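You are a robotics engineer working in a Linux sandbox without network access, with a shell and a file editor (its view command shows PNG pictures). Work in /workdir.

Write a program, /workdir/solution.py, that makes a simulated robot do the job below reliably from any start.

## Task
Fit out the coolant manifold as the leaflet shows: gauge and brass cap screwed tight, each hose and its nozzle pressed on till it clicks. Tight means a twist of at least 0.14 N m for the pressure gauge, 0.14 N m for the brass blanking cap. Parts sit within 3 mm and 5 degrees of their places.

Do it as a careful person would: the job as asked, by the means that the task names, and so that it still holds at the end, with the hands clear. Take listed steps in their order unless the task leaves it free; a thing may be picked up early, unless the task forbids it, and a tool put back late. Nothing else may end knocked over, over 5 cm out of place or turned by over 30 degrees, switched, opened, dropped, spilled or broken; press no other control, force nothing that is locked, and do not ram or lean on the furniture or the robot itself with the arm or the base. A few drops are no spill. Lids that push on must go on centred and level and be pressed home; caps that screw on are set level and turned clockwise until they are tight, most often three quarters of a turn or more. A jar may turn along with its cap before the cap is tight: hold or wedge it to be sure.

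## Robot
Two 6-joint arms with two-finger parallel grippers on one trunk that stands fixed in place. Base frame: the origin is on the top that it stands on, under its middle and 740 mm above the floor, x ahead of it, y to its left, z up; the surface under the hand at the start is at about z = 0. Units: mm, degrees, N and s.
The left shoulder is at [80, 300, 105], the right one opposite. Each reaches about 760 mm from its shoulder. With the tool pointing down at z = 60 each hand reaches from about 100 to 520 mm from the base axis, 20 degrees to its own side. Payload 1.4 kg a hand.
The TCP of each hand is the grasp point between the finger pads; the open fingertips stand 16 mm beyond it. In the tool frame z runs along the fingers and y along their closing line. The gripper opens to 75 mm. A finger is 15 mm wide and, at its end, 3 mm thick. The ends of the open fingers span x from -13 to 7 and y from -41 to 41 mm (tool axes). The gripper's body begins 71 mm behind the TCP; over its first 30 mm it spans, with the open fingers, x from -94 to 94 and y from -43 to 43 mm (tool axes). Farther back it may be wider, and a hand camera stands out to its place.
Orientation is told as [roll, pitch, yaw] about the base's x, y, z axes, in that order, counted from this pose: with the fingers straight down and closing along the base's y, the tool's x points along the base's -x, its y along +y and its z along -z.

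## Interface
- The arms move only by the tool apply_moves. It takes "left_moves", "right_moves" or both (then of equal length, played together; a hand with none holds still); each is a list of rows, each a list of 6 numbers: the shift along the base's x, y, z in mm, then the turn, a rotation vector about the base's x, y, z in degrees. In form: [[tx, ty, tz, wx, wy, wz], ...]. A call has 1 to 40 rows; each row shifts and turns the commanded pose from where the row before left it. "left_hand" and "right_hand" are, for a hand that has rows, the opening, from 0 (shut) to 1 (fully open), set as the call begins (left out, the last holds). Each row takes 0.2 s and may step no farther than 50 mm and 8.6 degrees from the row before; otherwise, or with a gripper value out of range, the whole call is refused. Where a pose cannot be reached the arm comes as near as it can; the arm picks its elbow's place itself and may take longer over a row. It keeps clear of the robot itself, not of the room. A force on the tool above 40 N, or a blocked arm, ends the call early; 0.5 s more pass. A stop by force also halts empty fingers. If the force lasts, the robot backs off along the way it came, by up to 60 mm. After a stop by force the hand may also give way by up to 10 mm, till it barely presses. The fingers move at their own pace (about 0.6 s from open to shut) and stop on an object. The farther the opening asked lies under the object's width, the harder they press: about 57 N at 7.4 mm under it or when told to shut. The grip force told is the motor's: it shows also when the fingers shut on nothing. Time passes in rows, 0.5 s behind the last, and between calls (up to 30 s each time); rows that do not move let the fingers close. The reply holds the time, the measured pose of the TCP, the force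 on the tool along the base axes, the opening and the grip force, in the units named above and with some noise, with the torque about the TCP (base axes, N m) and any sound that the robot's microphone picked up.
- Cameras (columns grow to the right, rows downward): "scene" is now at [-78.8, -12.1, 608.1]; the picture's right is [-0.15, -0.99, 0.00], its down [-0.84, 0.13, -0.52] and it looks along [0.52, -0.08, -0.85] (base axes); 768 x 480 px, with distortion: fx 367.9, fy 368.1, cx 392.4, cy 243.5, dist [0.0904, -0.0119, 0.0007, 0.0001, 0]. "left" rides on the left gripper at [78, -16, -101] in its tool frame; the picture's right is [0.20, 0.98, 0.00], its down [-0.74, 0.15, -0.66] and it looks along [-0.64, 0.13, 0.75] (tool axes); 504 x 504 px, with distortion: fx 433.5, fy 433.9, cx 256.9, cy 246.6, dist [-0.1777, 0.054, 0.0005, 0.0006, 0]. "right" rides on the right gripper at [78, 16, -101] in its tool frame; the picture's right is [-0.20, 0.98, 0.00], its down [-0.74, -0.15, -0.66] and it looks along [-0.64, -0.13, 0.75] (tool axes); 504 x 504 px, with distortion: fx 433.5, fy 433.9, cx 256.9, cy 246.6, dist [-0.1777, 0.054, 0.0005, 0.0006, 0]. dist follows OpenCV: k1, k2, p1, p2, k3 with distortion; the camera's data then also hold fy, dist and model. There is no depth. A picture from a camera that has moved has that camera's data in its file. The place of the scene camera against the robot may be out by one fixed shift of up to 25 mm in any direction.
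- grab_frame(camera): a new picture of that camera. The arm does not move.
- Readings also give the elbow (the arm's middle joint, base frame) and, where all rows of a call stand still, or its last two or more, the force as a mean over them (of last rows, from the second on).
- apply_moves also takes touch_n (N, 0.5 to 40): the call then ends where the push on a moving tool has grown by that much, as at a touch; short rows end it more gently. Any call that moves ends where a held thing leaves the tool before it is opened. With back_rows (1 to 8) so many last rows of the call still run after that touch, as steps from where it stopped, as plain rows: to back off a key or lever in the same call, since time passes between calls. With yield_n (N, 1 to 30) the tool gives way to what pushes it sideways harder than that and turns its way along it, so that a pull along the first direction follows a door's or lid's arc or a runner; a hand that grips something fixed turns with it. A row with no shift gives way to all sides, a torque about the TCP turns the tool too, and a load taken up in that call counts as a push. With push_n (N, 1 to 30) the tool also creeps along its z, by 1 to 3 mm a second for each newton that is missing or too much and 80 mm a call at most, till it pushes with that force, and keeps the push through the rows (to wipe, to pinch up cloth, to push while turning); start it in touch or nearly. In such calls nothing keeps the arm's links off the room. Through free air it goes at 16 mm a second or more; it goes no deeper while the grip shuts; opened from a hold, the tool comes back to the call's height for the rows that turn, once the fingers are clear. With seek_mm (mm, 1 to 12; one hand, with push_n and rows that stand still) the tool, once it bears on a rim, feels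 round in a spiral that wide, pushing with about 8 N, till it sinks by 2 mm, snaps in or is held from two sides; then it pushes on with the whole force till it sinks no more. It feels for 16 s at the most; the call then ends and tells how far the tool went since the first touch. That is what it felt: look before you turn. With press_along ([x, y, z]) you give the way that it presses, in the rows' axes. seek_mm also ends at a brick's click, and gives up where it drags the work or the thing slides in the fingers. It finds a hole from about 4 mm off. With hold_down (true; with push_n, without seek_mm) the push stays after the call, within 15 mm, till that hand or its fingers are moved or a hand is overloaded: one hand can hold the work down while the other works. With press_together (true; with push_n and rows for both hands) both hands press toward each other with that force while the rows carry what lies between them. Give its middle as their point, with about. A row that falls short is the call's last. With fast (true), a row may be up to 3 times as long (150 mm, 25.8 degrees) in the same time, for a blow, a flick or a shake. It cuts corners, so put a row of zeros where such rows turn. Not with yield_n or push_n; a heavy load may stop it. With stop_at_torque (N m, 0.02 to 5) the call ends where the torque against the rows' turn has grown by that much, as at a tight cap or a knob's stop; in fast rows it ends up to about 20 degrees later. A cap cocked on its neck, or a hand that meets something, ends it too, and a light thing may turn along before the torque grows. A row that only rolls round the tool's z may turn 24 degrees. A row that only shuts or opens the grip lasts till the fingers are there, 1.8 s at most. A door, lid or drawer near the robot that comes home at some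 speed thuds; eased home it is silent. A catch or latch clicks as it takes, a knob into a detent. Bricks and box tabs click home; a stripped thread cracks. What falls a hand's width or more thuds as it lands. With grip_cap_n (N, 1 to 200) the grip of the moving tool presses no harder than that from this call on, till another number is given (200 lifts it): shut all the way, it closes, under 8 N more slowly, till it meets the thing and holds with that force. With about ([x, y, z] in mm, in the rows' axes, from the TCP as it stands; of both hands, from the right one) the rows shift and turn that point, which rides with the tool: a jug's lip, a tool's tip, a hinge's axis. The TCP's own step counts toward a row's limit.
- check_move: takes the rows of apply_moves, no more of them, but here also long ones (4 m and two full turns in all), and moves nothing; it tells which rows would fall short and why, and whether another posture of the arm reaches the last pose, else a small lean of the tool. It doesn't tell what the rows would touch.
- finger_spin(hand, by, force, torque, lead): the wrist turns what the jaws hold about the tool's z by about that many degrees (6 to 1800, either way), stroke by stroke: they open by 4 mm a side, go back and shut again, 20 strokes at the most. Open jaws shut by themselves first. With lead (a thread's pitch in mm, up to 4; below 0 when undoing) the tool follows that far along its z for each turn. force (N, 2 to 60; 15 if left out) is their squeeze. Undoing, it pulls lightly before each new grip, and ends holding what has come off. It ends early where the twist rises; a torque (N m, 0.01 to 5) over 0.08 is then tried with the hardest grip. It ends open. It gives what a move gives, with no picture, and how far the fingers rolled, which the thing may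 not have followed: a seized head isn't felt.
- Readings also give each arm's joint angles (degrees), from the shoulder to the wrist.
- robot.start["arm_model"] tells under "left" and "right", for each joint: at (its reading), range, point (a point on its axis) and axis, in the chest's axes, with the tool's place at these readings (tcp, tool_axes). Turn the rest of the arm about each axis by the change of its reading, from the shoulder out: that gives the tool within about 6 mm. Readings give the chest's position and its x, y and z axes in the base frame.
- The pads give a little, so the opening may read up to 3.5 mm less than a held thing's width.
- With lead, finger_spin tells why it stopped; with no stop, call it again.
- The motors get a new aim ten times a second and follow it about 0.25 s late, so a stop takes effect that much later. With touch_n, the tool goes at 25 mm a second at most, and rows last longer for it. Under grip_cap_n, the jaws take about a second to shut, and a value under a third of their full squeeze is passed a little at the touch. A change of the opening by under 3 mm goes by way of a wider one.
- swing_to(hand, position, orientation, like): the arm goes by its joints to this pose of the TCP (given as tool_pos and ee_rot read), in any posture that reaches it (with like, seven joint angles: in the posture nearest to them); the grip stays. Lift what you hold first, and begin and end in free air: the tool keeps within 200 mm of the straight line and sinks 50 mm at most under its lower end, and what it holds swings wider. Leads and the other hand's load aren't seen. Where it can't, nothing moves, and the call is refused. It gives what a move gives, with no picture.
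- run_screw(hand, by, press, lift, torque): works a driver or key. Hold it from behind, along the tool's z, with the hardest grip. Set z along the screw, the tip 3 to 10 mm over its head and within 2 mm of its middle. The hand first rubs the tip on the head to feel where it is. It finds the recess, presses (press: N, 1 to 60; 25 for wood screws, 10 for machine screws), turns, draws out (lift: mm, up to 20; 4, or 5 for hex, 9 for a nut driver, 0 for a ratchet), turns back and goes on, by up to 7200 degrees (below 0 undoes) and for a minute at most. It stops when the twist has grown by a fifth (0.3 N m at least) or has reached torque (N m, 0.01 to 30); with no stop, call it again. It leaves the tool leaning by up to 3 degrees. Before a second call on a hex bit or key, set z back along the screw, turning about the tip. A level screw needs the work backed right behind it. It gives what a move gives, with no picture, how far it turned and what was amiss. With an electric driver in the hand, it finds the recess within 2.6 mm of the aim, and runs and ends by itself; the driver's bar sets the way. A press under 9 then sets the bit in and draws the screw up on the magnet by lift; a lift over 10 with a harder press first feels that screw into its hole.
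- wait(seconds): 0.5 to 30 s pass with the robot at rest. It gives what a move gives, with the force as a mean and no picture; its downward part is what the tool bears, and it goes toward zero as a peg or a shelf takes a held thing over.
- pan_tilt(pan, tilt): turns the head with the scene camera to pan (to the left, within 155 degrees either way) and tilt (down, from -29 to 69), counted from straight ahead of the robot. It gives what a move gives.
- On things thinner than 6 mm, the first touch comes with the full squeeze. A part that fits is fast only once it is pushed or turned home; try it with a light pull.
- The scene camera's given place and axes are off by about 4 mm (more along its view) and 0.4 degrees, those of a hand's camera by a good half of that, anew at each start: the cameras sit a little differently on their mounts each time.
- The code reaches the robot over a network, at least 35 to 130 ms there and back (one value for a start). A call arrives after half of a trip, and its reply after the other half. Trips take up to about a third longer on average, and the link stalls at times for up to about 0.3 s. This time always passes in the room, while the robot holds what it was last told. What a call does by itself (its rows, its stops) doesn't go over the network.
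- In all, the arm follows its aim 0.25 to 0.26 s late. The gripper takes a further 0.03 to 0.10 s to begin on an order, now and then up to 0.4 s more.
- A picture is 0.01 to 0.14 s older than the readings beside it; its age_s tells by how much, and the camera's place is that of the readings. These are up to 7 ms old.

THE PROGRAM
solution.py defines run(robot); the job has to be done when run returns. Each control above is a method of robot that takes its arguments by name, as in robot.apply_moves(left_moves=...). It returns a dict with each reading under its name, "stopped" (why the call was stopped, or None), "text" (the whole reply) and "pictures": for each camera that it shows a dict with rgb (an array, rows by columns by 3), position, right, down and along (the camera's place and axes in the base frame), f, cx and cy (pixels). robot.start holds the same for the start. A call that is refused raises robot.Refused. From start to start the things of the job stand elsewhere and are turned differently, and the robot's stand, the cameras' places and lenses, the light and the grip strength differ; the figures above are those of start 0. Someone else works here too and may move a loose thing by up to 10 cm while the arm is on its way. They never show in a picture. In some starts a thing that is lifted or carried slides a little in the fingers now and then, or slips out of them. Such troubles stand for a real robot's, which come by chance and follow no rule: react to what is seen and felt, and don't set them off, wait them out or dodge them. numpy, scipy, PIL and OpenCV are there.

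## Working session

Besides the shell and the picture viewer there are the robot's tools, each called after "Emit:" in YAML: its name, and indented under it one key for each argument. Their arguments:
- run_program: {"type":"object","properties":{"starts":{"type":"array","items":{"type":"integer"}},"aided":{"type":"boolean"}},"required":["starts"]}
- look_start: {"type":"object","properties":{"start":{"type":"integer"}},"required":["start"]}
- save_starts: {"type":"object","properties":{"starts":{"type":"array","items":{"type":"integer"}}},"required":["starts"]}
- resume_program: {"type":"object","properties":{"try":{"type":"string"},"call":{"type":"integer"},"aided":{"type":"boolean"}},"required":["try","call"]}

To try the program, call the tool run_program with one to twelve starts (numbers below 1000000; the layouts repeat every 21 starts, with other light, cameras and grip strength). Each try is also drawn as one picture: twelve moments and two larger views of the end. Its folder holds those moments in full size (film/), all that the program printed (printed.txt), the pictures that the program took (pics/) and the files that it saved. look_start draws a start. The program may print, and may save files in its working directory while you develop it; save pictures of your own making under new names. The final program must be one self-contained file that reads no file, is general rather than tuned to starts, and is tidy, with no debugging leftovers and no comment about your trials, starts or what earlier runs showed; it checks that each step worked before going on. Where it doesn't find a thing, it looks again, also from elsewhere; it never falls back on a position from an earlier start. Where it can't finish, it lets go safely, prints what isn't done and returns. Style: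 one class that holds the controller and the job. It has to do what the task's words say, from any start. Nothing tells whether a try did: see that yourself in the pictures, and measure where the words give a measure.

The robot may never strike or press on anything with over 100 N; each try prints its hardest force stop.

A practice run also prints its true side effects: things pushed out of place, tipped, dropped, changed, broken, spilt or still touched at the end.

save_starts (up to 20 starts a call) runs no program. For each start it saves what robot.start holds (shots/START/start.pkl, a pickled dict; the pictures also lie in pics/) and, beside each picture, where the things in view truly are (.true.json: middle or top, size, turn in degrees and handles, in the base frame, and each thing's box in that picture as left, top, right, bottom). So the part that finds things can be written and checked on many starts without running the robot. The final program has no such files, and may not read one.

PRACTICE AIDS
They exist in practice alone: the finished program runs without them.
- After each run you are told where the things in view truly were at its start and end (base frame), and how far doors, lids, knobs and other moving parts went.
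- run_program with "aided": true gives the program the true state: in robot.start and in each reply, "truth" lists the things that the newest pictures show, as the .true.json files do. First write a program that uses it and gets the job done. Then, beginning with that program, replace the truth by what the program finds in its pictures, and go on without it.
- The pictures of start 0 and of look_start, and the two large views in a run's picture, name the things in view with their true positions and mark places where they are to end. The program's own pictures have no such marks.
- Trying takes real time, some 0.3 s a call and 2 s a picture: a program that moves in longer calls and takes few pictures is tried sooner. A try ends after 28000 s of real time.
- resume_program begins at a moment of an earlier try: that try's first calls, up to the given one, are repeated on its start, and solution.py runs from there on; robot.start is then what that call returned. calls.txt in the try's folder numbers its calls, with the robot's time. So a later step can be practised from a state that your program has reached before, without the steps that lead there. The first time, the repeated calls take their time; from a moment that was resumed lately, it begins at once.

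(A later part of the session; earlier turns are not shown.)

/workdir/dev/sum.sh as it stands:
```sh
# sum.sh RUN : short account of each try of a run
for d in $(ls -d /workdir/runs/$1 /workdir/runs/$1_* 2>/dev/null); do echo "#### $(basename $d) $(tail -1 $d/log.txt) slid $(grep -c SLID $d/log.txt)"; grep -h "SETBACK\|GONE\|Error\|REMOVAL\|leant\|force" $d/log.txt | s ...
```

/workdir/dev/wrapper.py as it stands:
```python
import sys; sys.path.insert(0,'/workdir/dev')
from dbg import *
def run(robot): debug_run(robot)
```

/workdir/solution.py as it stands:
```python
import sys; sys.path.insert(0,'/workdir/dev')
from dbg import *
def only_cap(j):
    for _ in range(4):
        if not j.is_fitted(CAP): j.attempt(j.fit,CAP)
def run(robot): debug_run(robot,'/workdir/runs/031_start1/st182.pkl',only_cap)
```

Emit:
resume_program:
  try: "031_start1"
  call: 182
  aided: true

```text
start 1: the program crashed; ended at 309 s after 0 calls; force stops 0; side effects: none; picture: runs/032_start1/film.png
truly, at the start (base frame, mm): pressure gauge middle [187.0, -47.0, 17.0], turned -102.0 degrees; brass blanking cap middle [419.0, -242.0, 8.0], turned -146.0 degrees; long coolant hose middle [424.0, -58.0, 63.0], turned -103.0 degrees; medium coolant hose middle [371.0, -46.0, 49.0], turned -103.0 degrees; short coolant hose middle [132.0, -12.0, 25.0], turned -122.0 degrees; needle nozzle middle [427.0, -303.0, 20.0], turned 18.0 degrees; wide nozzle middle [298.0, -221.0, 14.0], turned 149.0 degrees; yellow collet middle [419.0, 182.0, 23.0], turned -90.0 degrees; blue collet middle [363.0, 182.0, 23.0], turned -90.0 degrees; blue collet middle [307.0, 182.0, 23.0], turned -90.0 degrees; knurled collet nut middle [255.0, 289.0, 11.0], turned -90.0 degrees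; nozzle peg board middle [340.0, -425.0, 9.0], turned -90.0 degrees; ball stylus middle [419.0, 128.0, 47.0], turned -90.0 degrees; knurled collet nut middle [255.0, 363.0, 11.0], turned -90.0 degrees; spot drill middle [363.0, 128.0, 43.0], turned -90.0 degrees; collet block middle [335.0, 155.0, 9.0], turned -90.0 degrees
truly, at the end (base frame, mm): pressure gauge middle [340.0, -120.0, 51.0], turned -25.0 degrees; brass blanking cap middle [433.0, -186.0, 8.0], turned -137.0 degrees; long coolant hose middle [424.0, -58.0, 63.0], turned -103.0 degrees; medium coolant hose middle [371.0, -46.0, 49.0], turned -103.0 degrees; short coolant hose middle [132.0, -12.0, 25.0], turned -122.0 degrees; needle nozzle middle [427.0, -303.0, 20.0], turned 18.0 degrees; wide nozzle middle [298.0, -221.0, 14.0], turned 149.0 degrees; hose peg board middle [345.0, -40.0, 9.0], turned -103.0 degrees; nozzle peg board middle [340.0, -425.0, 9.0], turned -90.0 degrees; edge finder middle [251.0, 128.0, 45.0], turned -90.0 degrees; engraving point middle [307.0, 128.0, 42.0], turned -90.0 degrees; spot drill middle [363.0, 128.0, 43.0], turned -90.0 degrees; collet block middle [335.0, 155.0, 9.0], turned -90.0 degrees; yellow collet middle [251.0, 182.0, 23.0], turned -90.0 degrees; blue collet middle [307.0, 182.0, 23.0], turned -90.0 degrees; ball stylus middle [419.0, 128.0, 47.0], turned -90.0 degrees
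Traceback (most recent call last):
  File "solution.py", line 6, in run
    def run(robot): debug_run(robot,'/workdir/runs/031_start1/st182.pkl',only_cap)
                    ~~~~~~~~~^^^^^^^^^^^^^^^^^^^^^^^^^^^^^^^^^^^^^^^^^^^^^^^^^^^^^
  File "/workdir/dev/dbg.py", line 132, in debug_run
    j=DebugJob(robot)
  File "/workdir/dev/dbg.py", line 30, in __init__
    s.spy=Spy(robot); s.spy.job=s; super().__init__(s.spy); s.views=[]; s.log=s.spy.log; s.mode=None; sol.fit_part=s.spy_fit; sol.grade=s.spy_grade; s.grades=[]
                                   ~~~~~~~~~~~~~~~~^^^^^^^
  File "/workdir/dev/sol.py", line 908, in __init__
    self.arms = [make_arm(robot.start, side) for side in ("left", "right")]
                 ~~~~~~~~^^^^^^^^^^^^^^^^^^^
  File "/workdir/dev/sol.py", line 130, in make_arm
    mount=inverse(read_pose(start, side)) @ read_camera(start["pictures"][side]),
                                                        ~~~~~~~~~~~~~~~~~^^^^^^
KeyError: 'left'
```

```bash
cd /workdir; cp dev/sol.py solution.py
```

```text
(no output)
```

Emit:
run_program:
  starts: [25,38]

```text
start 25: the program ran to its end; ended at 1075 s after 703 calls; force stops 0; side effects: none; picture: runs/033_start25/film.png
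truly, at the start (base frame, mm): pressure gauge middle [458.0, 69.0, 17.0], turned -95.0 degrees; brass blanking cap middle [412.0, -292.0, 8.0], turned -34.0 degrees; long coolant hose middle [331.0, -26.0, 63.0], turned -70.0 degrees; medium coolant hose middle [280.0, -44.0, 49.0], turned -70.0 degrees; short coolant hose middle [348.0, -165.0, 25.0], turned 158.0 degrees; needle nozzle middle [231.0, -263.0, 20.0], turned -151.0 degrees; wide nozzle middle [125.0, -270.0, 14.0], turned 105.0 degrees; yellow collet middle [369.0, 182.0, 23.0], turned -90.0 degrees; coolant manifold leaflet middle [557.0, -260.0, 133.0], turned -94.0 degrees; blue collet middle [313.0, 182.0, 23.0], turned -90.0 degrees; tool holder leaflet middle [539.0, 400.0, 133.0], turned -90.0 degrees; ball stylus middle [369.0, 128.0, 47.0], turned -90.0 degrees; spot drill middle [313.0, 128.0, 43.0], turned -90.0 degrees; blue collet middle [257.0, 182.0, 23.0], turned -90.0 degrees; nozzle peg board middle [290.0, -425.0, 9.0], turned -90.0 degrees; collet block middle [285.0, 155.0, 9.0], turned -90.0 degrees
truly, at the end (base frame, mm): pressure gauge middle [290.0, -120.0, 51.0], turned -125.0 degrees; brass blanking cap middle [290.0, -320.0, 42.0], turned 115.0 degrees; long coolant hose middle [290.0, -220.0, 89.0], turned 171.0 degrees; medium coolant hose middle [290.0, -178.0, 75.0], turned -110.0 degrees; short coolant hose middle [290.0, -262.0, 61.0], turned -42.0 degrees; needle nozzle middle [290.0, -220.0, 154.0], turned -91.0 degrees; shower nozzle middle [290.0, -178.0, 122.0], turned -152.0 degrees; wide nozzle middle [290.0, -262.0, 92.0], turned 24.0 degrees; tool holder leaflet middle [539.0, 400.0, 133.0], turned -90.0 degrees; blue collet middle [313.0, 182.0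, 23.0], turned -90.0 degrees; yellow collet middle [369.0, 182.0, 23.0], turned -90.0 degrees; ball stylus middle [369.0, 128.0, 47.0], turned -90.0 degrees; spot drill middle [313.0, 128.0, 43.0], turned -90.0 degrees; blue collet middle [257.0, 182.0, 23.0], turned -90.0 degrees; coolant manifold leaflet middle [557.0, -260.0, 133.0], turned -94.0 degrees; engraving point middle [257.0, 128.0, 42.0], turned -90.0 degrees
Setback in fit: the fingers met something
Setback in fit: the fingers met something
Setback in fit: the fingers met something
Setback in fit: the fingers met something
Setback in fit: the fingers met something
The manifold is fitted out.

start 38: the program ran to its end; ended at 1088 s after 725 calls; force stops 0; side effects: none; picture: runs/033_start38/film.png
truly, at the start (base frame, mm): pressure gauge middle [311.0, 330.0, 17.0], turned -108.0 degrees; brass blanking cap middle [233.0, 277.0, 8.0], turned 93.0 degrees; long coolant hose middle [520.0, 325.0, 63.0], turned -121.0 degrees; medium coolant hose middle [474.0, 353.0, 49.0], turned -121.0 degrees; needle nozzle middle [389.0, 164.0, 20.0], turned -169.0 degrees; shower nozzle middle [149.0, 178.0, 16.0], turned -125.0 degrees; wide nozzle middle [-8.0, 196.0, 14.0], turned 106.0 degrees; hose peg board middle [451.0, 367.0, 9.0], turned -121.0 degrees; engraving point middle [520.0, 439.0, 42.0], turned -135.0 degrees; spot drill middle [559.0, 400.0, 43.0], turned -135.0 degrees; edge finder middle [480.0, 479.0, 45.0], turned -135.0 degrees; ball stylus middle [599.0, 360.0, 47.0], turned -135.0 degrees; collet block middle [559.0, 438.0, 9.0], turned -135.0 degrees; yellow collet middle [518.0, 517.0, 23.0], turned -135.0 degrees; coolant manifold leaflet middle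 [471.0, 23.0, 133.0], turned -133.0 degrees; yellow collet middle [637.0, 398.0, 23.0], turned -135.0 degrees
truly, at the end (base frame, mm): pressure gauge middle [368.0, 240.0, 51.0], turned -17.0 degrees; brass blanking cap middle [226.0, 99.0, 42.0], turned 163.0 degrees; long coolant hose middle [297.0, 170.0, 89.0], turned 177.0 degrees; medium coolant hose middle [327.0, 199.0, 75.0], turned 178.0 degrees; short coolant hose middle [267.0, 140.0, 61.0], turned 133.0 degrees; needle nozzle middle [297.0, 170.0, 154.0], turned -166.0 degrees; shower nozzle middle [327.0, 199.0, 122.0], turned 145.0 degrees; wide nozzle middle [267.0, 140.0, 92.0], turned 29.0 degrees
Setback in fetch: the hand does not get to its place
Setback in fit: the hand does not get to its place
The manifold is fitted out.
```

```bash
cd /workdir; ls runs/033_start25 | head; ls runs/033_start25/pics | wc -l; sed -n 36,62p runs/033_start25/calls.txt | cut -c1-220
```

```text
calls.txt
film
film.png
pics
printed.txt
solution.py
264
36 67.7 s grab_frame
37 69.7 s check_move
38 73.9 s apply_moves
39 74.0 s grab_frame
40 75.7 s check_move
41 78.0 s apply_moves
42 78.1 s grab_frame
43 89.2 s apply_moves
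44 89.5 s check_move
45 94.0 s apply_moves
46 94.1 s grab_frame
47 95.6 s apply_moves
48 96.4 s apply_moves
49 96.5 s grab_frame
50 97.7 s apply_moves
51 98.5 s apply_moves
52 99.3 s apply_moves
53 100.1 s apply_moves
54 100.9 s apply_moves
55 101.7 s apply_moves
56 103.4 s apply_moves
57 104.4 s apply_moves
58 106.2 s apply_moves
59 106.3 s grab_frame
60 106.8 s check_move
61 111.0 s apply_moves
62 111.1 s grab_frame
```

```bash
cd /workdir; cp dev/wrapper.py solution.py; cp dev/sol.py tmp/sol_033.py
```

```text
(no output)
```

Emit:
run_program:
  starts: [25,38,21,22,23,24,26,27,28,29,30,31]
  aided: true

```text
start 25: the program ran to its end; ended at 945 s after 589 calls; force stops 0; side effects: none; picture: runs/034_start25/film.png
truly, at the start (base frame, mm): pressure gauge middle [458.0, 69.0, 17.0], turned -95.0 degrees; brass blanking cap middle [412.0, -292.0, 8.0], turned -34.0 degrees; long coolant hose middle [331.0, -26.0, 63.0], turned -70.0 degrees; medium coolant hose middle [280.0, -44.0, 49.0], turned -70.0 degrees; short coolant hose middle [348.0, -165.0, 25.0], turned 158.0 degrees; needle nozzle middle [231.0, -263.0, 20.0], turned -151.0 degrees; wide nozzle middle [125.0, -270.0, 14.0], turned 105.0 degrees; yellow collet middle [369.0, 182.0, 23.0], turned -90.0 degrees; coolant manifold leaflet middle [557.0, -260.0, 133.0], turned -94.0 degrees; blue collet middle [313.0, 182.0, 23.0], turned -90.0 degrees; tool holder leaflet middle [539.0, 400.0, 133.0], turned -90.0 degrees; ball stylus middle [369.0, 128.0, 47.0], turned -90.0 degrees; spot drill middle [313.0, 128.0, 43.0], turned -90.0 degrees; blue collet middle [257.0, 182.0, 23.0], turned -90.0 degrees; nozzle peg board middle [290.0, -425.0, 9.0], turned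 -90.0 degrees; collet block middle [285.0, 155.0, 9.0], turned -90.0 degrees
truly, at the end (base frame, mm): pressure gauge middle [290.0, -120.0, 51.0], turned 156.0 degrees; brass blanking cap middle [290.0, -320.0, 42.0], turned 106.0 degrees; long coolant hose middle [290.0, -220.0, 89.0], turned 171.0 degrees; medium coolant hose middle [290.0, -178.0, 75.0], turned -121.0 degrees; short coolant hose middle [290.0, -262.0, 61.0], turned -111.0 degrees; needle nozzle middle [290.0, -220.0, 154.0], turned -82.0 degrees; shower nozzle middle [290.0, -178.0, 122.0], turned -100.0 degrees; wide nozzle middle [290.0, -262.0, 92.0], turned 35.0 degrees; tool holder leaflet middle [539.0, 400.0, 133.0], turned -90.0 degrees; blue collet middle [313.0, 182.0, 23.0], turned -90.0 degrees; yellow collet middle [369.0, 182.0, 23.0], turned -90.0 degrees; ball stylus middle [369.0, 128.0, 47.0], turned -90.0 degrees; spot drill middle [313.0, 128.0, 43.0], turned -90.0 degrees; blue collet middle [257.0, 182.0, 23.0], turned -90.0 degrees; coolant manifold leaflet middle [557.0, -260.0, 133.0], turned -94.0 degrees; engraving point middle [257.0, 128.0, 42.0], turned -90.0 degrees
The manifold is fitted out.

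start 38: the program ran to its end; ended at 909 s after 603 calls; force stops 0; side effects: none; picture: runs/034_start38/film.png
truly, at the start (base frame, mm): pressure gauge middle [311.0, 330.0, 17.0], turned -108.0 degrees; brass blanking cap middle [233.0, 277.0, 8.0], turned 93.0 degrees; long coolant hose middle [520.0, 325.0, 63.0], turned -121.0 degrees; medium coolant hose middle [474.0, 353.0, 49.0], turned -121.0 degrees; needle nozzle middle [389.0, 164.0, 20.0], turned -169.0 degrees; shower nozzle middle [149.0, 178.0, 16.0], turned -125.0 degrees; wide nozzle middle [-8.0, 196.0, 14.0], turned 106.0 degrees; hose peg board middle [451.0, 367.0, 9.0], turned -121.0 degrees; engraving point middle [520.0, 439.0, 42.0], turned -135.0 degrees; spot drill middle [559.0, 400.0, 43.0], turned -135.0 degrees; edge finder middle [480.0, 479.0, 45.0], turned -135.0 degrees; ball stylus middle [599.0, 360.0, 47.0], turned -135.0 degrees; collet block middle [559.0, 438.0, 9.0], turned -135.0 degrees; yellow collet middle [518.0, 517.0, 23.0], turned -135.0 degrees; coolant manifold leaflet middle [471.0, 23.0, 133.0], turned -133.0 degrees; yellow collet middle [637.0, 398.0, 23.0], turned -135.0 degrees
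truly, at the end (base frame, mm): pressure gauge middle [368.0, 240.0, 51.0], turned -8.0 degrees; brass blanking cap middle [226.0, 99.0, 42.0], turned 54.0 degrees; long coolant hose middle [297.0, 170.0, 89.0], turned -121.0 degrees; medium coolant hose middle [327.0, 199.0, 75.0], turned 148.0 degrees; short coolant hose middle [267.0, 140.0, 61.0], turned -97.0 degrees; needle nozzle middle [297.0, 170.0, 154.0], turned -159.0 degrees; shower nozzle middle [327.0, 199.0, 122.0], turned 144.0 degrees; wide nozzle middle [268.0, 140.0, 92.0], turned 136.0 degrees
The manifold is fitted out.

start 21: the program ran to its end; ended at 780 s after 525 calls; force stops 0; side effects: none; picture: runs/034_start21/film.png
truly, at the start (base frame, mm): pressure gauge middle [188.0, -225.0, 17.0], turned 12.0 degrees; brass blanking cap middle [420.0, -483.0, 8.0], turned -177.0 degrees; long coolant hose middle [432.0, 16.0, 63.0], turned -67.0 degrees; medium coolant hose middle [383.0, -5.0, 49.0], turned -67.0 degrees; short coolant hose middle [399.0, -161.0, 25.0], turned 22.0 degrees; needle nozzle middle [420.0, -353.0, 20.0], turned 165.0 degrees; shower nozzle middle [306.0, -199.0, 16.0], turned 20.0 degrees; wide nozzle middle [198.0, -289.0, 14.0], turned 86.0 degrees; yellow collet middle [419.0, 182.0, 23.0], turned -90.0 degrees; blue collet middle [363.0, 182.0, 23.0], turned -90.0 degrees; blue collet middle [307.0, 182.0, 23.0], turned -90.0 degrees; knurled collet nut middle [255.0, 289.0, 11.0], turned -90.0 degrees; nozzle peg board middle [340.0, -425.0, 9.0], turned -90.0 degrees; ball stylus middle [419.0, 128.0, 47.0], turned -90.0 degrees; spot drill middle [363.0, 128.0, 43.0], turned -90.0 degrees; collet block middle [335.0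, 155.0, 9.0], turned -90.0 degrees
truly, at the end (base frame, mm): pressure gauge middle [340.0, -120.0, 51.0], turned 82.0 degrees; brass blanking cap middle [340.0, -320.0, 42.0], turned -17.0 degrees; long coolant hose middle [340.0, -220.0, 89.0], turned -69.0 degrees; medium coolant hose middle [340.0, -178.0, 75.0], turned -118.0 degrees; short coolant hose middle [340.0, -262.0, 61.0], turned 162.0 degrees; needle nozzle middle [340.0, -220.0, 154.0], turned 136.0 degrees; shower nozzle middle [340.0, -178.0, 122.0], turned -21.0 degrees; wide nozzle middle [340.0, -262.0, 92.0], turned -154.0 degrees; blue collet middle [363.0, 182.0, 23.0], turned -90.0 degrees; blue collet middle [307.0, 182.0, 23.0], turned -90.0 degrees; spot drill middle [363.0, 128.0, 43.0], turned -90.0 degrees; knurled collet nut middle [255.0, 289.0, 11.0], turned -90.0 degrees; edge finder middle [251.0, 128.0, 45.0], turned -90.0 degrees; engraving point middle [307.0, 128.0, 42.0], turned -90.0 degrees; yellow collet middle [419.0, 182.0, 23.0], turned -90.0 degrees; yellow collet middle [251.0, 182.0, 23.0], turned -90.0 degrees
The manifold is fitted out.

start 22: the program ran to its end; ended at 3553 s after 1799 calls; force stops 0; side effects: none; picture: runs/034_start22/film.png
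truly, at the start (base frame, mm): pressure gauge middle [187.0, -47.0, 17.0], turned -102.0 degrees; brass blanking cap middle [419.0, -242.0, 8.0], turned -146.0 degrees; long coolant hose middle [424.0, -58.0, 63.0], turned -103.0 degrees; medium coolant hose middle [371.0, -46.0, 49.0], turned -103.0 degrees; short coolant hose middle [132.0, -12.0, 25.0], turned -122.0 degrees; needle nozzle middle [427.0, -303.0, 20.0], turned 18.0 degrees; wide nozzle middle [298.0, -221.0, 14.0], turned 149.0 degrees; yellow collet middle [419.0, 182.0, 23.0], turned -90.0 degrees; blue collet middle [363.0, 182.0, 23.0], turned -90.0 degrees; blue collet middle [307.0, 182.0, 23.0], turned -90.0 degrees; knurled collet nut middle [255.0, 289.0, 11.0], turned -90.0 degrees; nozzle peg board middle [340.0, -425.0, 9.0], turned -90.0 degrees; ball stylus middle [419.0, 128.0, 47.0], turned -90.0 degrees; knurled collet nut middle [255.0, 363.0, 11.0], turned -90.0 degrees; spot drill middle [363.0, 128.0, 43.0], turned -90.0 degrees; collet block middle [335.0, 155.0, 9.0], turned -90.0 degrees
truly, at the end (base frame, mm): pressure gauge middle [343.0, 112.0, 35.0], turned 129.0 degrees; brass blanking cap middle [340.0, -320.0, 42.0], turned -26.0 degrees; long coolant hose middle [340.0, -220.0, 89.0], turned -103.0 degrees; medium coolant hose middle [340.0, -178.0, 75.0], turned 178.0 degrees; short coolant hose middle [340.0, -262.0, 61.0], turned -112.0 degrees; needle nozzle middle [340.0, -220.0, 154.0], turned 67.0 degrees; shower nozzle middle [340.0, -178.0, 122.0], turned -54.0 degrees; wide nozzle middle [340.0, -262.0, 92.0], turned -121.0 degrees; coolant manifold leaflet middle [592.0, -241.0, 133.0], turned -87.0 degrees; blue collet middle [363.0, 182.0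, 23.0], turned -90.0 degrees; blue collet middle [307.0, 182.0, 23.0], turned -90.0 degrees; spot drill middle [364.0, 129.0, 43.0], turned -90.0 degrees; nozzle peg board middle [340.0, -425.0, 9.0], turned -90.0 degrees; knurled collet nut middle [255.0, 289.0, 11.0], turned -90.0 degrees; edge finder middle [251.0, 128.0, 45.0], turned -90.0 degrees; yellow collet middle [419.0, 182.0, 23.0], turned -90.0 degrees
Setback in fit: the move was stopped: stopped in row 10 (right hand): the held thing left the tool; the commanded pose is now the measured one
Setback in fit: the move was stopped: stopped in row 9 (right hand): the held thing left the tool; the commanded pose is now the measured one
Setback in fit: it is not to be found
Setback in fit: it is not to be found
Setback in fit: it is not to be found
Setback in fit: it is not to be found
Setback in fit: the move was stopped: stopped in row 11 (right hand): the held thing left the tool; the commanded pose is now the measured one
Setback in fit: the move was stopped: stopped in row 13 (right hand): the held thing left the tool; the commanded pose is now the measured one
Setback in fit: it is not to be found
Setback in fit: it is not to be found
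Setback in fit: it is not to be found
Setback in fit: it is not to be found
Not done: pressure gauge not fitted

start 23: the program ran to its end; ended at 821 s after 528 calls; force stops 0; side effects: none; picture: runs/034_start23/film.png
truly, at the start (base frame, mm): pressure gauge middle [436.0, -100.0, 17.0], turned -51.0 degrees; brass blanking cap middle [414.0, -241.0, 8.0], turned -37.0 degrees; long coolant hose middle [289.0, -25.0, 63.0], turned -61.0 degrees; medium coolant hose middle [241.0, -51.0, 49.0], turned -61.0 degrees; short coolant hose middle [245.0, -188.0, 25.0], turned 161.0 degrees; shower nozzle middle [227.0, -267.0, 16.0], turned -132.0 degrees; yellow collet middle [419.0, 182.0, 23.0], turned -90.0 degrees; blue collet middle [363.0, 182.0, 23.0], turned -90.0 degrees; blue collet middle [307.0, 182.0, 23.0], turned -90.0 degrees; knurled collet nut middle [255.0, 289.0, 11.0], turned -90.0 degrees; nozzle peg board middle [340.0, -425.0, 9.0], turned -90.0 degrees; ball stylus middle [419.0, 128.0, 47.0], turned -90.0 degrees; spot drill middle [363.0, 128.0, 43.0], turned -90.0 degrees; knurled collet nut middle [255.0, 363.0, 11.0], turned -90.0 degrees; collet block middle [335.0, 155.0, 9.0], turned -90.0 degrees; engraving point middle [307.0, 128.0, 42.0], turned -90.0 degrees
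truly, at the end (base frame, mm): pressure gauge middle [340.0, -120.0, 51.0], turned -101.0 degrees; brass blanking cap middle [340.0, -320.0, 42.0], turned -107.0 degrees; long coolant hose middle [340.0, -220.0, 89.0], turned 179.0 degrees; medium coolant hose middle [340.0, -178.0, 75.0], turned -132.0 degrees; short coolant hose middle [340.0, -262.0, 61.0], turned -120.0 degrees; needle nozzle middle [340.0, -220.0, 154.0], turned 90.0 degrees; shower nozzle middle [340.0, -178.0, 122.0], turned -142.0 degrees; wide nozzle middle [340.0, -262.0, 92.0], turned 174.0 degrees; blue collet middle [363.0, 182.0, 23.0], turned -90.0 degrees; blue collet middle [307.0, 182.0, 23.0], turned -90.0 degrees; spot drill middle [363.0, 128.0, 43.0], turned -90.0 degrees; knurled collet nut middle [255.0, 289.0, 11.0], turned -90.0 degrees; yellow collet middle [419.0, 182.0, 23.0], turned -90.0 degrees; edge finder middle [251.0, 128.0, 45.0], turned -90.0 degrees; engraving point middle [307.0, 128.0, 42.0], turned -90.0 degrees; ball stylus middle [419.0, 128.0, 47.0], turned -90.0 degrees
The manifold is fitted out.

start 24: the program ran to its end; ended at 790 s after 533 calls; force stops 0; side effects: none; picture: runs/034_start24/film.png
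truly, at the start (base frame, mm): pressure gauge middle [239.0, -349.0, 17.0], turned -4.0 degrees; brass blanking cap middle [235.0, -186.0, 8.0], turned -88.0 degrees; long coolant hose middle [421.0, -51.0, 63.0], turned -101.0 degrees; medium coolant hose middle [368.0, -41.0, 49.0], turned -101.0 degrees; short coolant hose middle [178.0, -135.0, 25.0], turned -49.0 degrees; needle nozzle middle [272.0, -267.0, 20.0], turned 138.0 degrees; shower nozzle middle [443.0, -166.0, 16.0], turned -111.0 degrees; wide nozzle middle [455.0, -257.0, 14.0], turned 166.0 degrees; yellow collet middle [419.0, 182.0, 23.0], turned -90.0 degrees; blue collet middle [363.0, 182.0, 23.0], turned -90.0 degrees; blue collet middle [307.0, 182.0, 23.0], turned -90.0 degrees; knurled collet nut middle [255.0, 289.0, 11.0], turned -90.0 degrees; nozzle peg board middle [340.0, -425.0, 9.0], turned -90.0 degrees; ball stylus middle [419.0, 128.0, 47.0], turned -90.0 degrees; spot drill middle [363.0, 128.0, 43.0], turned -90.0 degrees; collet block middle [335.0, 155.0, 9.0], turned -90.0 degrees
truly, at the end (base frame, mm): pressure gauge middle [340.0, -120.0, 51.0], turned 13.0 degrees; brass blanking cap middle [340.0, -320.0, 42.0], turned -118.0 degrees; long coolant hose middle [340.0, -220.0, 89.0], turned -100.0 degrees; medium coolant hose middle [340.0, -178.0, 75.0], turned -111.0 degrees; short coolant hose middle [340.0, -262.0, 61.0], turned -80.0 degrees; needle nozzle middle [340.0, -220.0, 154.0], turned 148.0 degrees; shower nozzle middle [340.0, -178.0, 122.0], turned -112.0 degrees; wide nozzle middle [340.0, -262.0, 92.0], turned -52.0 degrees; blue collet middle [363.0, 182.0, 23.0], turned -90.0 degrees; blue collet middle [307.0, 182.0, 23.0], turned -90.0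 degrees; spot drill middle [363.0, 128.0, 43.0], turned -90.0 degrees; knurled collet nut middle [255.0, 289.0, 11.0], turned -90.0 degrees; yellow collet middle [419.0, 182.0, 23.0], turned -90.0 degrees; edge finder middle [251.0, 128.0, 45.0], turned -90.0 degrees; engraving point middle [307.0, 128.0, 42.0], turned -90.0 degrees; ball stylus middle [419.0, 128.0, 47.0], turned -90.0 degrees
Setback in fetch: it is not where it was
The manifold is fitted out.

start 26: the program ran to its end; ended at 928 s after 566 calls; force stops 0; side effects: none; picture: runs/034_start26/film.png
truly, at the start (base frame, mm): pressure gauge middle [89.0, -47.0, 17.0], turned 144.0 degrees; brass blanking cap middle [119.0, -108.0, 8.0], turned -84.0 degrees; long coolant hose middle [374.0, -33.0, 63.0], turned -89.0 degrees; medium coolant hose middle [320.0, -34.0, 49.0], turned -89.0 degrees; short coolant hose middle [443.0, 69.0, 25.0], turned 100.0 degrees; needle nozzle middle [359.0, -113.0, 20.0], turned 88.0 degrees; shower nozzle middle [371.0, -352.0, 16.0], turned 122.0 degrees; wide nozzle middle [348.0, -188.0, 14.0], turned 2.0 degrees; coolant manifold leaflet middle [540.0, -238.0, 133.0], turned -84.0 degrees; yellow collet middle [369.0, 182.0, 23.0], turned -90.0 degrees; tool holder leaflet middle [539.0, 400.0, 133.0], turned -90.0 degrees; blue collet middle [313.0, 182.0, 23.0], turned -90.0 degrees; ball stylus middle [369.0, 128.0, 47.0], turned -90.0 degrees; spot drill middle [313.0, 128.0, 43.0], turned -90.0 degrees; blue collet middle [257.0, 182.0, 23.0], turned -90.0 degrees; nozzle peg board middle [290.0, -425.0, 9.0], turned -90.0 degrees
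truly, at the end (base frame, mm): pressure gauge middle [290.0, -120.0, 51.0], turned -76.0 degrees; brass blanking cap middle [290.0, -320.0, 42.0], turned -161.0 degrees; long coolant hose middle [290.0, -220.0, 89.0], turned -90.0 degrees; medium coolant hose middle [290.0, -178.0, 75.0], turned -167.0 degrees; short coolant hose middle [290.0, -262.0, 61.0], turned 120.0 degrees; needle nozzle middle [290.0, -220.0, 154.0], turned 169.0 degrees; shower nozzle middle [290.0, -178.0, 122.0], turned 22.0 degrees; wide nozzle middle [290.0, -262.0, 92.0], turned 180.0 degrees; tool holder leaflet middle [539.0, 400.0, 133.0], turned -90.0 degrees; blue collet middle [313.0, 182.0, 23.0], turned -90.0 degrees; yellow collet middle [369.0, 182.0, 23.0], turned -90.0 degrees; ball stylus middle [369.0, 128.0, 47.0], turned -90.0 degrees; spot drill middle [313.0, 128.0, 43.0], turned -90.0 degrees; blue collet middle [257.0, 182.0, 23.0], turned -90.0 degrees; coolant manifold leaflet middle [540.0, -238.0, 133.0], turned -84.0 degrees; engraving point middle [257.0, 128.0, 42.0], turned -90.0 degrees
The manifold is fitted out.

start 27: the program ran to its end; ended at 769 s after 516 calls; force stops 0; side effects: none; picture: runs/034_start27/film.png
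truly, at the start (base frame, mm): pressure gauge middle [445.0, -71.0, 17.0], turned -3.0 degrees; long coolant hose middle [305.0, -44.0, 63.0], turned -73.0 degrees; medium coolant hose middle [254.0, -60.0, 49.0], turned -73.0 degrees; short coolant hose middle [247.0, -154.0, 25.0], turned 8.0 degrees; shower nozzle middle [232.0, -255.0, 16.0], turned -50.0 degrees; wide nozzle middle [279.0, -343.0, 14.0], turned -128.0 degrees; yellow collet middle [419.0, 182.0, 23.0], turned -90.0 degrees; blue collet middle [363.0, 182.0, 23.0], turned -90.0 degrees; blue collet middle [307.0, 182.0, 23.0], turned -90.0 degrees; knurled collet nut middle [255.0, 289.0, 11.0], turned -90.0 degrees; nozzle peg board middle [340.0, -425.0, 9.0], turned -90.0 degrees; ball stylus middle [419.0, 128.0, 47.0], turned -90.0 degrees; spot drill middle [363.0, 128.0, 43.0], turned -90.0 degrees; knurled collet nut middle [255.0, 363.0, 11.0], turned -90.0 degrees; collet block middle [335.0, 155.0, 9.0], turned -90.0 degrees; yellow collet middle [251.0, 182.0, 23.0], turned -90.0 degrees
truly, at the end (base frame, mm): pressure gauge middle [340.0, -120.0, 51.0], turned -63.0 degrees; brass blanking cap middle [340.0, -320.0, 42.0], turned -64.0 degrees; long coolant hose middle [340.0, -220.0, 89.0], turned 169.0 degrees; medium coolant hose middle [340.0, -178.0, 75.0], turned 178.0 degrees; short coolant hose middle [340.0, -262.0, 61.0], turned -11.0 degrees; needle nozzle middle [340.0, -220.0, 154.0], turned -65.0 degrees; shower nozzle middle [340.0, -178.0, 122.0], turned 29.0 degrees; wide nozzle middle [340.0, -262.0, 92.0], turned -99.0 degrees; blue collet middle [363.0, 182.0, 23.0], turned -90.0 degrees; blue collet middle [307.0, 182.0, 23.0], turned -90.0 degrees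; spot drill middle [363.0, 128.0, 43.0], turned -90.0 degrees; knurled collet nut middle [255.0, 289.0, 11.0], turned -90.0 degrees; edge finder middle [251.0, 128.0, 45.0], turned -90.0 degrees; yellow collet middle [419.0, 182.0, 23.0], turned -90.0 degrees; engraving point middle [307.0, 128.0, 42.0], turned -90.0 degrees; knurled collet nut middle [255.0, 363.0, 11.0], turned -90.0 degrees
The manifold is fitted out.

start 28: the program ran to its end; ended at 836 s after 545 calls; force stops 0; side effects: none; picture: runs/034_start28/film.png
truly, at the start (base frame, mm): pressure gauge middle [128.0, -121.0, 17.0], turned -83.0 degrees; brass blanking cap middle [208.0, -434.0, 14.0], turned -17.0 degrees; long coolant hose middle [290.0, -43.0, 63.0], turned -91.0 degrees; medium coolant hose middle [236.0, -42.0, 49.0], turned -91.0 degrees; short coolant hose middle [233.0, -205.0, 25.0], turned 5.0 degrees; needle nozzle middle [336.0, -502.0, 20.0], turned 111.0 degrees; shower nozzle middle [381.0, -514.0, 16.0], turned 152.0 degrees; wide nozzle middle [366.0, -270.0, 14.0], turned -63.0 degrees; yellow collet middle [369.0, 182.0, 23.0], turned -90.0 degrees; blue collet middle [313.0, 182.0, 23.0], turned -90.0 degrees; tool holder leaflet middle [539.0, 400.0, 133.0], turned -90.0 degrees; ball stylus middle [369.0, 128.0, 47.0], turned -90.0 degrees; blue collet middle [257.0, 182.0, 23.0], turned -90.0 degrees; spot drill middle [313.0, 128.0, 43.0], turned -90.0 degrees; collet block middle [285.0, 155.0, 9.0], turned -90.0 degrees; knurled collet nut middle [205.0, 289.0, 11.0], turned -90.0 degrees
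truly, at the end (base frame, mm): pressure gauge middle [290.0, -120.0, 51.0], turned -124.0 degrees; brass blanking cap middle [290.0, -320.0, 42.0], turned -109.0 degrees; long coolant hose middle [290.0, -220.0, 89.0], turned 179.0 degrees; medium coolant hose middle [290.0, -178.0, 75.0], turned -92.0 degrees; short coolant hose middle [290.0, -262.0, 61.0], turned 94.0 degrees; needle nozzle middle [290.0, -220.0, 154.0], turned 121.0 degrees; shower nozzle middle [290.0, -178.0, 122.0], turned -179.0 degrees; wide nozzle middle [290.0, -262.0, 92.0], turned 7.0 degrees; tool holder leaflet middle [539.0, 400.0, 133.0], turned -90.0 degrees; coolant manifold leaflet middle [555.0, -193.0, 133.0], turned -93.0 degrees; blue collet middle [313.0, 182.0, 23.0], turned -90.0 degrees; yellow collet middle [369.0, 182.0, 23.0], turned -90.0 degrees; ball stylus middle [369.0, 128.0, 47.0], turned -90.0 degrees; spot drill middle [313.0, 128.0, 43.0], turned -90.0 degrees; blue collet middle [257.0, 182.0, 23.0], turned -90.0 degrees; engraving point middle [257.0, 128.0, 42.0], turned -90.0 degrees
The manifold is fitted out.

start 29: the program ran to its end; ended at 924 s after 638 calls; force stops 0; side effects: none; picture: runs/034_start29/film.png
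truly, at the start (base frame, mm): pressure gauge middle [426.0, -109.0, 17.0], turned -109.0 degrees; brass blanking cap middle [240.0, -246.0, 8.0], turned 65.0 degrees; long coolant hose middle [532.0, 121.0, 63.0], turned -76.0 degrees; medium coolant hose middle [480.0, 108.0, 49.0], turned -76.0 degrees; short coolant hose middle [210.0, -75.0, 25.0], turned 147.0 degrees; needle nozzle middle [412.0, -167.0, 20.0], turned 18.0 degrees; shower nozzle middle [224.0, -149.0, 16.0], turned -69.0 degrees; wide nozzle middle [288.0, -205.0, 14.0], turned -86.0 degrees; yellow collet middle [419.0, 282.0, 23.0], turned -90.0 degrees; blue collet middle [363.0, 282.0, 23.0], turned -90.0 degrees; ball stylus middle [419.0, 228.0, 47.0], turned -90.0 degrees; spot drill middle [363.0, 228.0, 43.0], turned -90.0 degrees; blue collet middle [307.0, 282.0, 23.0], turned -90.0 degrees; collet block middle [335.0, 255.0, 9.0], turned -90.0 degrees; nozzle peg board middle [340.0, -325.0, 9.0], turned -90.0 degrees; engraving point middle [307.0, 228.0, 42.0], turned -90.0 degrees
truly, at the end (base frame, mm): pressure gauge middle [340.0, -20.0, 51.0], turned -118.0 degrees; brass blanking cap middle [340.0, -220.0, 42.0], turned 174.0 degrees; long coolant hose middle [340.0, -120.0, 89.0], turned -74.0 degrees; medium coolant hose middle [340.0, -78.0, 75.0], turned -116.0 degrees; short coolant hose middle [340.0, -162.0, 61.0], turned 176.0 degrees; needle nozzle middle [340.0, -120.0, 154.0], turned 48.0 degrees; shower nozzle middle [340.0, -78.0, 122.0], turned -68.0 degrees; wide nozzle middle [340.0, -162.0, 92.0], turned -7.0 degrees; spot drill middle [363.0, 228.0, 43.0], turned -90.0 degrees; ball stylus middle [419.0, 228.0, 47.0], turned -90.0 degrees; engraving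 point middle [307.0, 228.0, 42.0], turned -90.0 degrees; edge finder middle [251.0, 228.0, 45.0], turned -90.0 degrees; blue collet middle [363.0, 282.0, 23.0], turned -90.0 degrees; blue collet middle [307.0, 282.0, 23.0], turned -90.0 degrees; yellow collet middle [419.0, 282.0, 23.0], turned -90.0 degrees; yellow collet middle [251.0, 282.0, 23.0], turned -90.0 degrees
The manifold is fitted out.

start 30: the program ran to its end; ended at 704 s after 474 calls; force stops 0; side effects: none; picture: runs/034_start30/film.png
truly, at the start (base frame, mm): pressure gauge middle [231.0, -99.0, 17.0], turned -81.0 degrees; brass blanking cap middle [166.0, -169.0, 8.0], turned 58.0 degrees; long coolant hose middle [493.0, 56.0, 63.0], turned -105.0 degrees; medium coolant hose middle [441.0, 70.0, 49.0], turned -105.0 degrees; short coolant hose middle [106.0, -85.0, 25.0], turned -33.0 degrees; needle nozzle middle [254.0, -308.0, 20.0], turned 128.0 degrees; shower nozzle middle [433.0, -176.0, 16.0], turned 88.0 degrees; wide nozzle middle [273.0, -258.0, 14.0], turned 42.0 degrees; yellow collet middle [419.0, 232.0, 23.0], turned -90.0 degrees; blue collet middle [363.0, 232.0, 23.0], turned -90.0 degrees; blue collet middle [307.0, 232.0, 23.0], turned -90.0 degrees; ball stylus middle [419.0, 178.0, 47.0], turned -90.0 degrees; spot drill middle [363.0, 178.0, 43.0], turned -90.0 degrees; collet block middle [335.0, 205.0, 9.0], turned -90.0 degrees; nozzle peg board middle [340.0, -375.0, 9.0], turned -90.0 degrees; engraving point middle [307.0, 178.0, 42.0], turned -90.0 degrees
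truly, at the end (base frame, mm): pressure gauge middle [340.0, -70.0, 51.0], turned -21.0 degrees; brass blanking cap middle [340.0, -270.0, 42.0], turned 78.0 degrees; long coolant hose middle [340.0, -170.0, 89.0], turned -105.0 degrees; medium coolant hose middle [340.0, -128.0, 75.0], turned -165.0 degrees; short coolant hose middle [340.0, -212.0, 61.0], turned 7.0 degrees; needle nozzle middle [340.0, -170.0, 154.0], turned 108.0 degrees; shower nozzle middle [340.0, -128.0, 122.0], turned 109.0 degrees; wide nozzle middle [340.0, -212.0, 92.0], turned 51.0 degrees; nozzle peg board middle [340.0, -375.0, 9.0], turned -90.0 degrees; coolant manifold leaflet middle [619.0, -214.0, 133.0], turned -89.0 degrees; spot drill middle [363.0, 178.0, 43.0], turned -90.0 degrees; edge finder middle [251.0, 178.0, 45.0], turned -90.0 degrees; blue collet middle [307.0, 232.0, 23.0], turned -90.0 degrees; engraving point middle [307.0, 178.0, 42.0], turned -90.0 degrees; blue collet middle [363.0, 232.0, 23.0], turned -90.0 degrees; ball stylus middle [419.0, 178.0, 47.0], turned -90.0 degrees
The manifold is fitted out.

start 31: the program ran to its end; ended at 807 s after 543 calls; force stops 0; side effects: none; picture: runs/034_start31/film.png
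truly, at the start (base frame, mm): pressure gauge middle [248.0, -170.0, 17.0], turned 132.0 degrees; brass blanking cap middle [432.0, -255.0, 8.0], turned -123.0 degrees; long coolant hose middle [407.0, -5.0, 63.0], turned -84.0 degrees; medium coolant hose middle [354.0, -10.0, 49.0], turned -84.0 degrees; short coolant hose middle [279.0, -113.0, 25.0], turned 159.0 degrees; needle nozzle middle [173.0, -326.0, 20.0], turned 169.0 degrees; yellow collet middle [419.0, 182.0, 23.0], turned -90.0 degrees; blue collet middle [363.0, 182.0, 23.0], turned -90.0 degrees; blue collet middle [307.0, 182.0, 23.0], turned -90.0 degrees; knurled collet nut middle [255.0, 289.0, 11.0], turned -90.0 degrees; nozzle peg board middle [340.0, -425.0, 9.0], turned -90.0 degrees; knurled collet nut middle [255.0, 363.0, 11.0], turned -90.0 degrees; ball stylus middle [419.0, 128.0, 47.0], turned -90.0 degrees; spot drill middle [363.0, 128.0, 43.0], turned -90.0 degrees; collet block middle [335.0, 155.0, 9.0], turned -90.0 degrees; yellow collet middle [251.0, 182.0, 23.0], turned -90.0 degrees
truly, at the end (base frame, mm): pressure gauge middle [340.0, -120.0, 51.0], turned 171.0 degrees; brass blanking cap middle [340.0, -320.0, 42.0], turned -154.0 degrees; long coolant hose middle [340.0, -220.0, 89.0], turned -85.0 degrees; medium coolant hose middle [340.0, -178.0, 75.0], turned -115.0 degrees; short coolant hose middle [340.0, -262.0, 61.0], turned -113.0 degrees; needle nozzle middle [340.0, -220.0, 154.0], turned -81.0 degrees; shower nozzle middle [340.0, -178.0, 122.0], turned 35.0 degrees; wide nozzle middle [340.0, -262.0, 92.0], turned 83.0 degrees; blue collet middle [307.0, 182.0, 23.0], turned -90.0 degrees; blue collet middle [363.0, 182.0, 23.0], turned -90.0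 degrees; spot drill middle [363.0, 128.0, 43.0], turned -90.0 degrees; knurled collet nut middle [255.0, 289.0, 11.0], turned -90.0 degrees; edge finder middle [251.0, 128.0, 45.0], turned -90.0 degrees; engraving point middle [307.0, 128.0, 42.0], turned -90.0 degrees; yellow collet middle [251.0, 182.0, 23.0], turned -90.0 degrees; yellow collet middle [419.0, 182.0, 23.0], turned -90.0 degrees
The manifold is fitted out.
```

```bash
cd /workdir; sh dev/sum.sh 034_start22 30 | cut -c1-200; grep -B22 -m2 "SETBACK" runs/034_start22/log.txt | cut -c1-230
```

```text
#### 034_start22 real time 4184 cpu 1187 MB 506 slid 1
      1 ('the move was stopped: stopped in row 10 (right hand): the held thing left the tool; the commanded pose is now the measured one')
      1 ('the move was stopped: stopped in row 9 (right hand): the held thing left the tool; the commanded pose is now the measured one')
      1 GONE pressure gauge 2 0.06 [0. 0.] [343.0, 112.0, 35.0], 180, 129.0)
      1 ('it is not to be found')
      1 GONE pressure gauge 2 0.07 [0. 0.] [343.0, 112.0, 35.0], 180, 129.0)
      1 ('it is not to be found')
      1 GONE pressure gauge 2 0.11 [0. 0.] [343.0, 112.0, 35.0], 180, 129.0)
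      1 ('it is not to be found')
      1 GONE pressure gauge 2 0.07 [0. 0.] [343.0, 112.0, 35.0], 180, 129.0)
      1 ('it is not to be found')
      1 REMOVAL BRAS(80,-21|1.9) right 10 lean 29 h 13 to [-142.4   80.2    0. ] 7.5s
      1 ('the move was stopped: stopped in row 11 (right hand): the held thing left the tool; the commanded pose is now the measured one')
      1 REMOVAL SHOW~179(108,-333|1.8) right 16 lean -133 h 20 to [   1.1 -307.2    0. ] 21.3s
      1 ('the move was stopped: stopped in row 13 (right hand): the held thing left the tool; the commanded pose is now the measured one')
      1 GONE pressure gauge 2 0.00 [0. 0.] [343.0, 112.0, 35.0], 180, 129.0)
      1 ('it is not to be found')
      1 GONE pressure gauge 2 0.00 [0. 0.] [343.0, 112.0, 35.0], 180, 129.0)
      1 ('it is not to be found')
      1 GONE pressure gauge 2 0.00 [0. 0.] [343.0, 112.0, 35.0], 180, 129.0)
      1 ('it is not to be found')
      1 GONE pressure gauge 2 0.05 [0. 0.] [343.0, 112.0, 35.0], 180, 129.0)
      1 ('it is not to be found')
turned 1107
needle [ 0.1 -0.1] [340, -220, 154], 0 shower [-0.4  0.9] [340, -178, 122], 1 wide [0.6 0.2] [340, -262, 92], 1
Not done: pressure gauge not fitted
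33 view 10 right - 
   found pres~53(123,76|1.2) bras~14(76,-13|1.7) WIDE(-41,-1|1.8) MEDI^(34,173|1.8) LONG^(86,162|1.8)
   loose show(51,-299|0.8) PRES(-153,176|1.8) SHOR(-208,212|1.8) BRAS(79,-23|1.9) NEED(86,-83|1.8) MEDI^(34,173|1.8) WIDE(-41,-1|1.8) LONG^(86,162|1.8)
DIRECT PRES(-153,176|1.8) 12 cost 1.1 lean 0 h 26 3.2s
  34 r 1 {'right_hand': 0.77} t 64.4 p [  2.4 223.  118.3] F [ 0.2 -0.1  0.7] M [0.05, 0.0, -0.03] o 57.7 0.0 
  36 r 35  t 72.3 p [-151.8  174.    68.1] F [-0.6  1.2  1.1] M [-0.01, -0.01, -0.07] o 57.7 0.2 
37 view 11 right - 
   grades share 1.00 match 0.81 shown 1.00 fill 0.76 |
   again [ 1.8 -1.   0.6  0.4 -0.4 -0. ] [-151.6  174.6    1.3]
  38 r 3 {'touch_n': 9} t 73.6 p [-148.4  174.6   51.7] F [-0.7  0.4  0.4] M [-0.05, 0.04, -0.01] o 57.7 0.1 
39 view 12 right - 
   grades share 1.00 match 0.65 shown 1.00 fill 0.38 |
   again [-0.6  0.1  0.1  0.  -0.3 -0. ] [-152.3  174.8    1.3]
  40 r 2 {'touch_n': 9} t 74.9 p [-148.5  174.3   36.5] F [-0.6 -0.5  1.1] M [-0.01, 0.01, 0.05] o 57.7 0.2 
  41 r 1 {'right_hand': 0.0} t 76.4 p [-147.8  174.7   36. ] F [-0.4 -0.6  1.2] M [0.0, -0.01, 0.01] o 38.7 54.9 
   grasped lean 0 h 26
  42 r 2  t 77.4 p [-148.5  173.1   47. ] up [-0.5 -0.1] F [-0.2  0.1 -1.6] M [0.0, 0.01, -0.03] o 38.7 55.2 
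  43 r 6  t 79.1 p [-148.   173.8   75. ] up [-0.7 -0.6] F [-0.4  0.3 -0.8] M [0.04, -0.03, -0.04] o 38.7 55.0 
44 view 13 right - 
   hold 53 1.00 53 [-0.9 -0.9  0.1] [-1.  -0.9  0.1] foot [-151.9  174.5   41. ] ('true', [187.0, -47.0, 56.0], 0, -102.0)
   stroke (np.float64(340.0), np.float64(270.0))
  46 r 10  t 82.3 p [  1.  101.7 109.6] up [-0.3 -1.3] F [-0.3 -0.6  0. ] M [-0.01, -0.01, 0.02] o 0.0 42.5 ['stopped in row 10 (right hand): the held thing left the tool; the comm']
SETBACK Setback('the move was stopped: stopped in row 10 (right hand): the held thing left the tool; the commanded pose is now the measured one')
--
  84 r 13  t 158.0 p [-37.7 141.3  67.7] F [ 0.1 -0.5  0.3] M [0.02, 0.01, 0.04] o 57.9 0.0 
85 view 25 right - 
   grades share 1.00 match 0.55 shown 1.00 fill 0.11 |
   again [ 0.   0.9  0.4  0.  -0.3  0. ] [-37.9 144.4   0.9]
  86 r 2 {'touch_n': 9} t 159.3 p [-35.5 143.5  52. ] F [0.  0.  0.5] M [-0.01, 0.04, -0.05] o 57.9 0.1 
87 view 26 right - 
   grades share 1.00 match 0.03 shown 1.00 fill -0.93 |
   again [ 0.2 -0.4  0.2 -0.1 -0.2  0. ] [-37.8 144.1   1.1]
  88 r 2 {'touch_n': 9} t 160.6 p [-35.  143.2  36.7] F [ 0.1 -0.6 -0.3] M [0.03, 0.05, -0.02] o 57.9 0.1 
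  89 r 1  t 161.4 p [-35.  141.6  35.2] F [1.9 1.  1.1] M [-0.03, 0.02, -0.02] o 57.9 0.1 
  90 r 1  t 162.2 p [-35.4 142.2  35.1] F [ 0.4  0.5 -0.7] M [0.01, -0.02, -0.02] o 57.9 0.1 
  91 r 1  t 162.9 p [-35.5 142.2  35.1] F [-0.4  0.  -0.5] M [0.0, -0.05, -0.04] o 57.9 0.2 
  92 r 1  t 163.7 p [-36.  141.8  35.5] F [-0.2  0.  -0.5] M [-0.03, -0.02, -0.05] o 57.9 0.0 
  93 r 1  t 164.5 p [-34.3 143.4  37.4] F [-0.1 -0.8  0.5] M [0.0, 0.01, 0.0] o 57.9 0.1 
  94 r 1 {'right_hand': 0.0} t 165.4 p [-34.5 143.7  37.9] F [ 0.6 -0.1  0.3] M [0.01, 0.02, 0.0] o 38.8 54.4 
   grasped lean 0 h 26
  95 r 2  t 166.4 p [-36.2 143.1  47.1] up [0.4 0.8] F [ 0.6  0.8 -2.1] M [0.02, -0.05, 0.0] o 38.8 55.1 
  96 r 6  t 168.2 p [-34.  143.8  78.4] up [-0.4 -0.1] F [ 0.1 -0.7 -1.2] M [0.02, -0.03, -0.01] o 38.8 55.0 
97 view 27 right - 
   hold 53 1.00 53 [1.9 1.4 0.5] [1.7 1.5 0.2] foot [-35.5 144.1  41.7] ('true', [304.0, -75.0, 57.0], 0, -128.0)
   stroke (np.float64(390.0), np.float64(320.0))
  99 r 15  t 170.9 p [-25.7 181.1 264.4] up [-16.4 -24.6] F [-0.  -0.9 -1.2] M [0.02, -0.02, 0.04] o 0.2 41.9 ['heard: thud, thud', 'stopped in row 9 (right hand): the held thing left the tool; the comma']
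SETBACK Setback('the move was stopped: stopped in row 9 (right hand): the held thing left the tool; the commanded pose is now the measured one')
```

```bash
cd /workdir; python3 - <<'E'
import glob,re
for f in sorted(glob.glob('runs/0[23]*/log.txt')):
    L=open(f).read().split('\n'); g=None; part=''; out=[]; n=0
    for i,l in enumerate(L):
        if 'LOCATE' in l: part=l.split()[2]
        m=re.search(r' t ([\d.]+) p \[(.*?)\]',l)
        if m: t=float(m.group(1)); p=m.group(2)
        if 'grasped' in l: g=t; n+=1; done=False
        if g and not done and ('left the tool' in l or 'slipped out' in l): out.append(f'#{n} {part} OUT +{t-g:.1f}s z{float(p.split()[2]):.0f}'); done=True
        if 'SLID' in l: out.append(f'#{n} {part} slid +{t-g:.1f}s')
    if out: print(f.split('/')[1],n,'|',' ; '.join(out)[:400])
E
ls runs | grep -c "^0[23]"
```

```text
81Traceback (most recent call last):
  File "<stdin>", line 10, in <module>
TypeError: unsupported operand type(s) for -: 'float' and 'NoneType'
```

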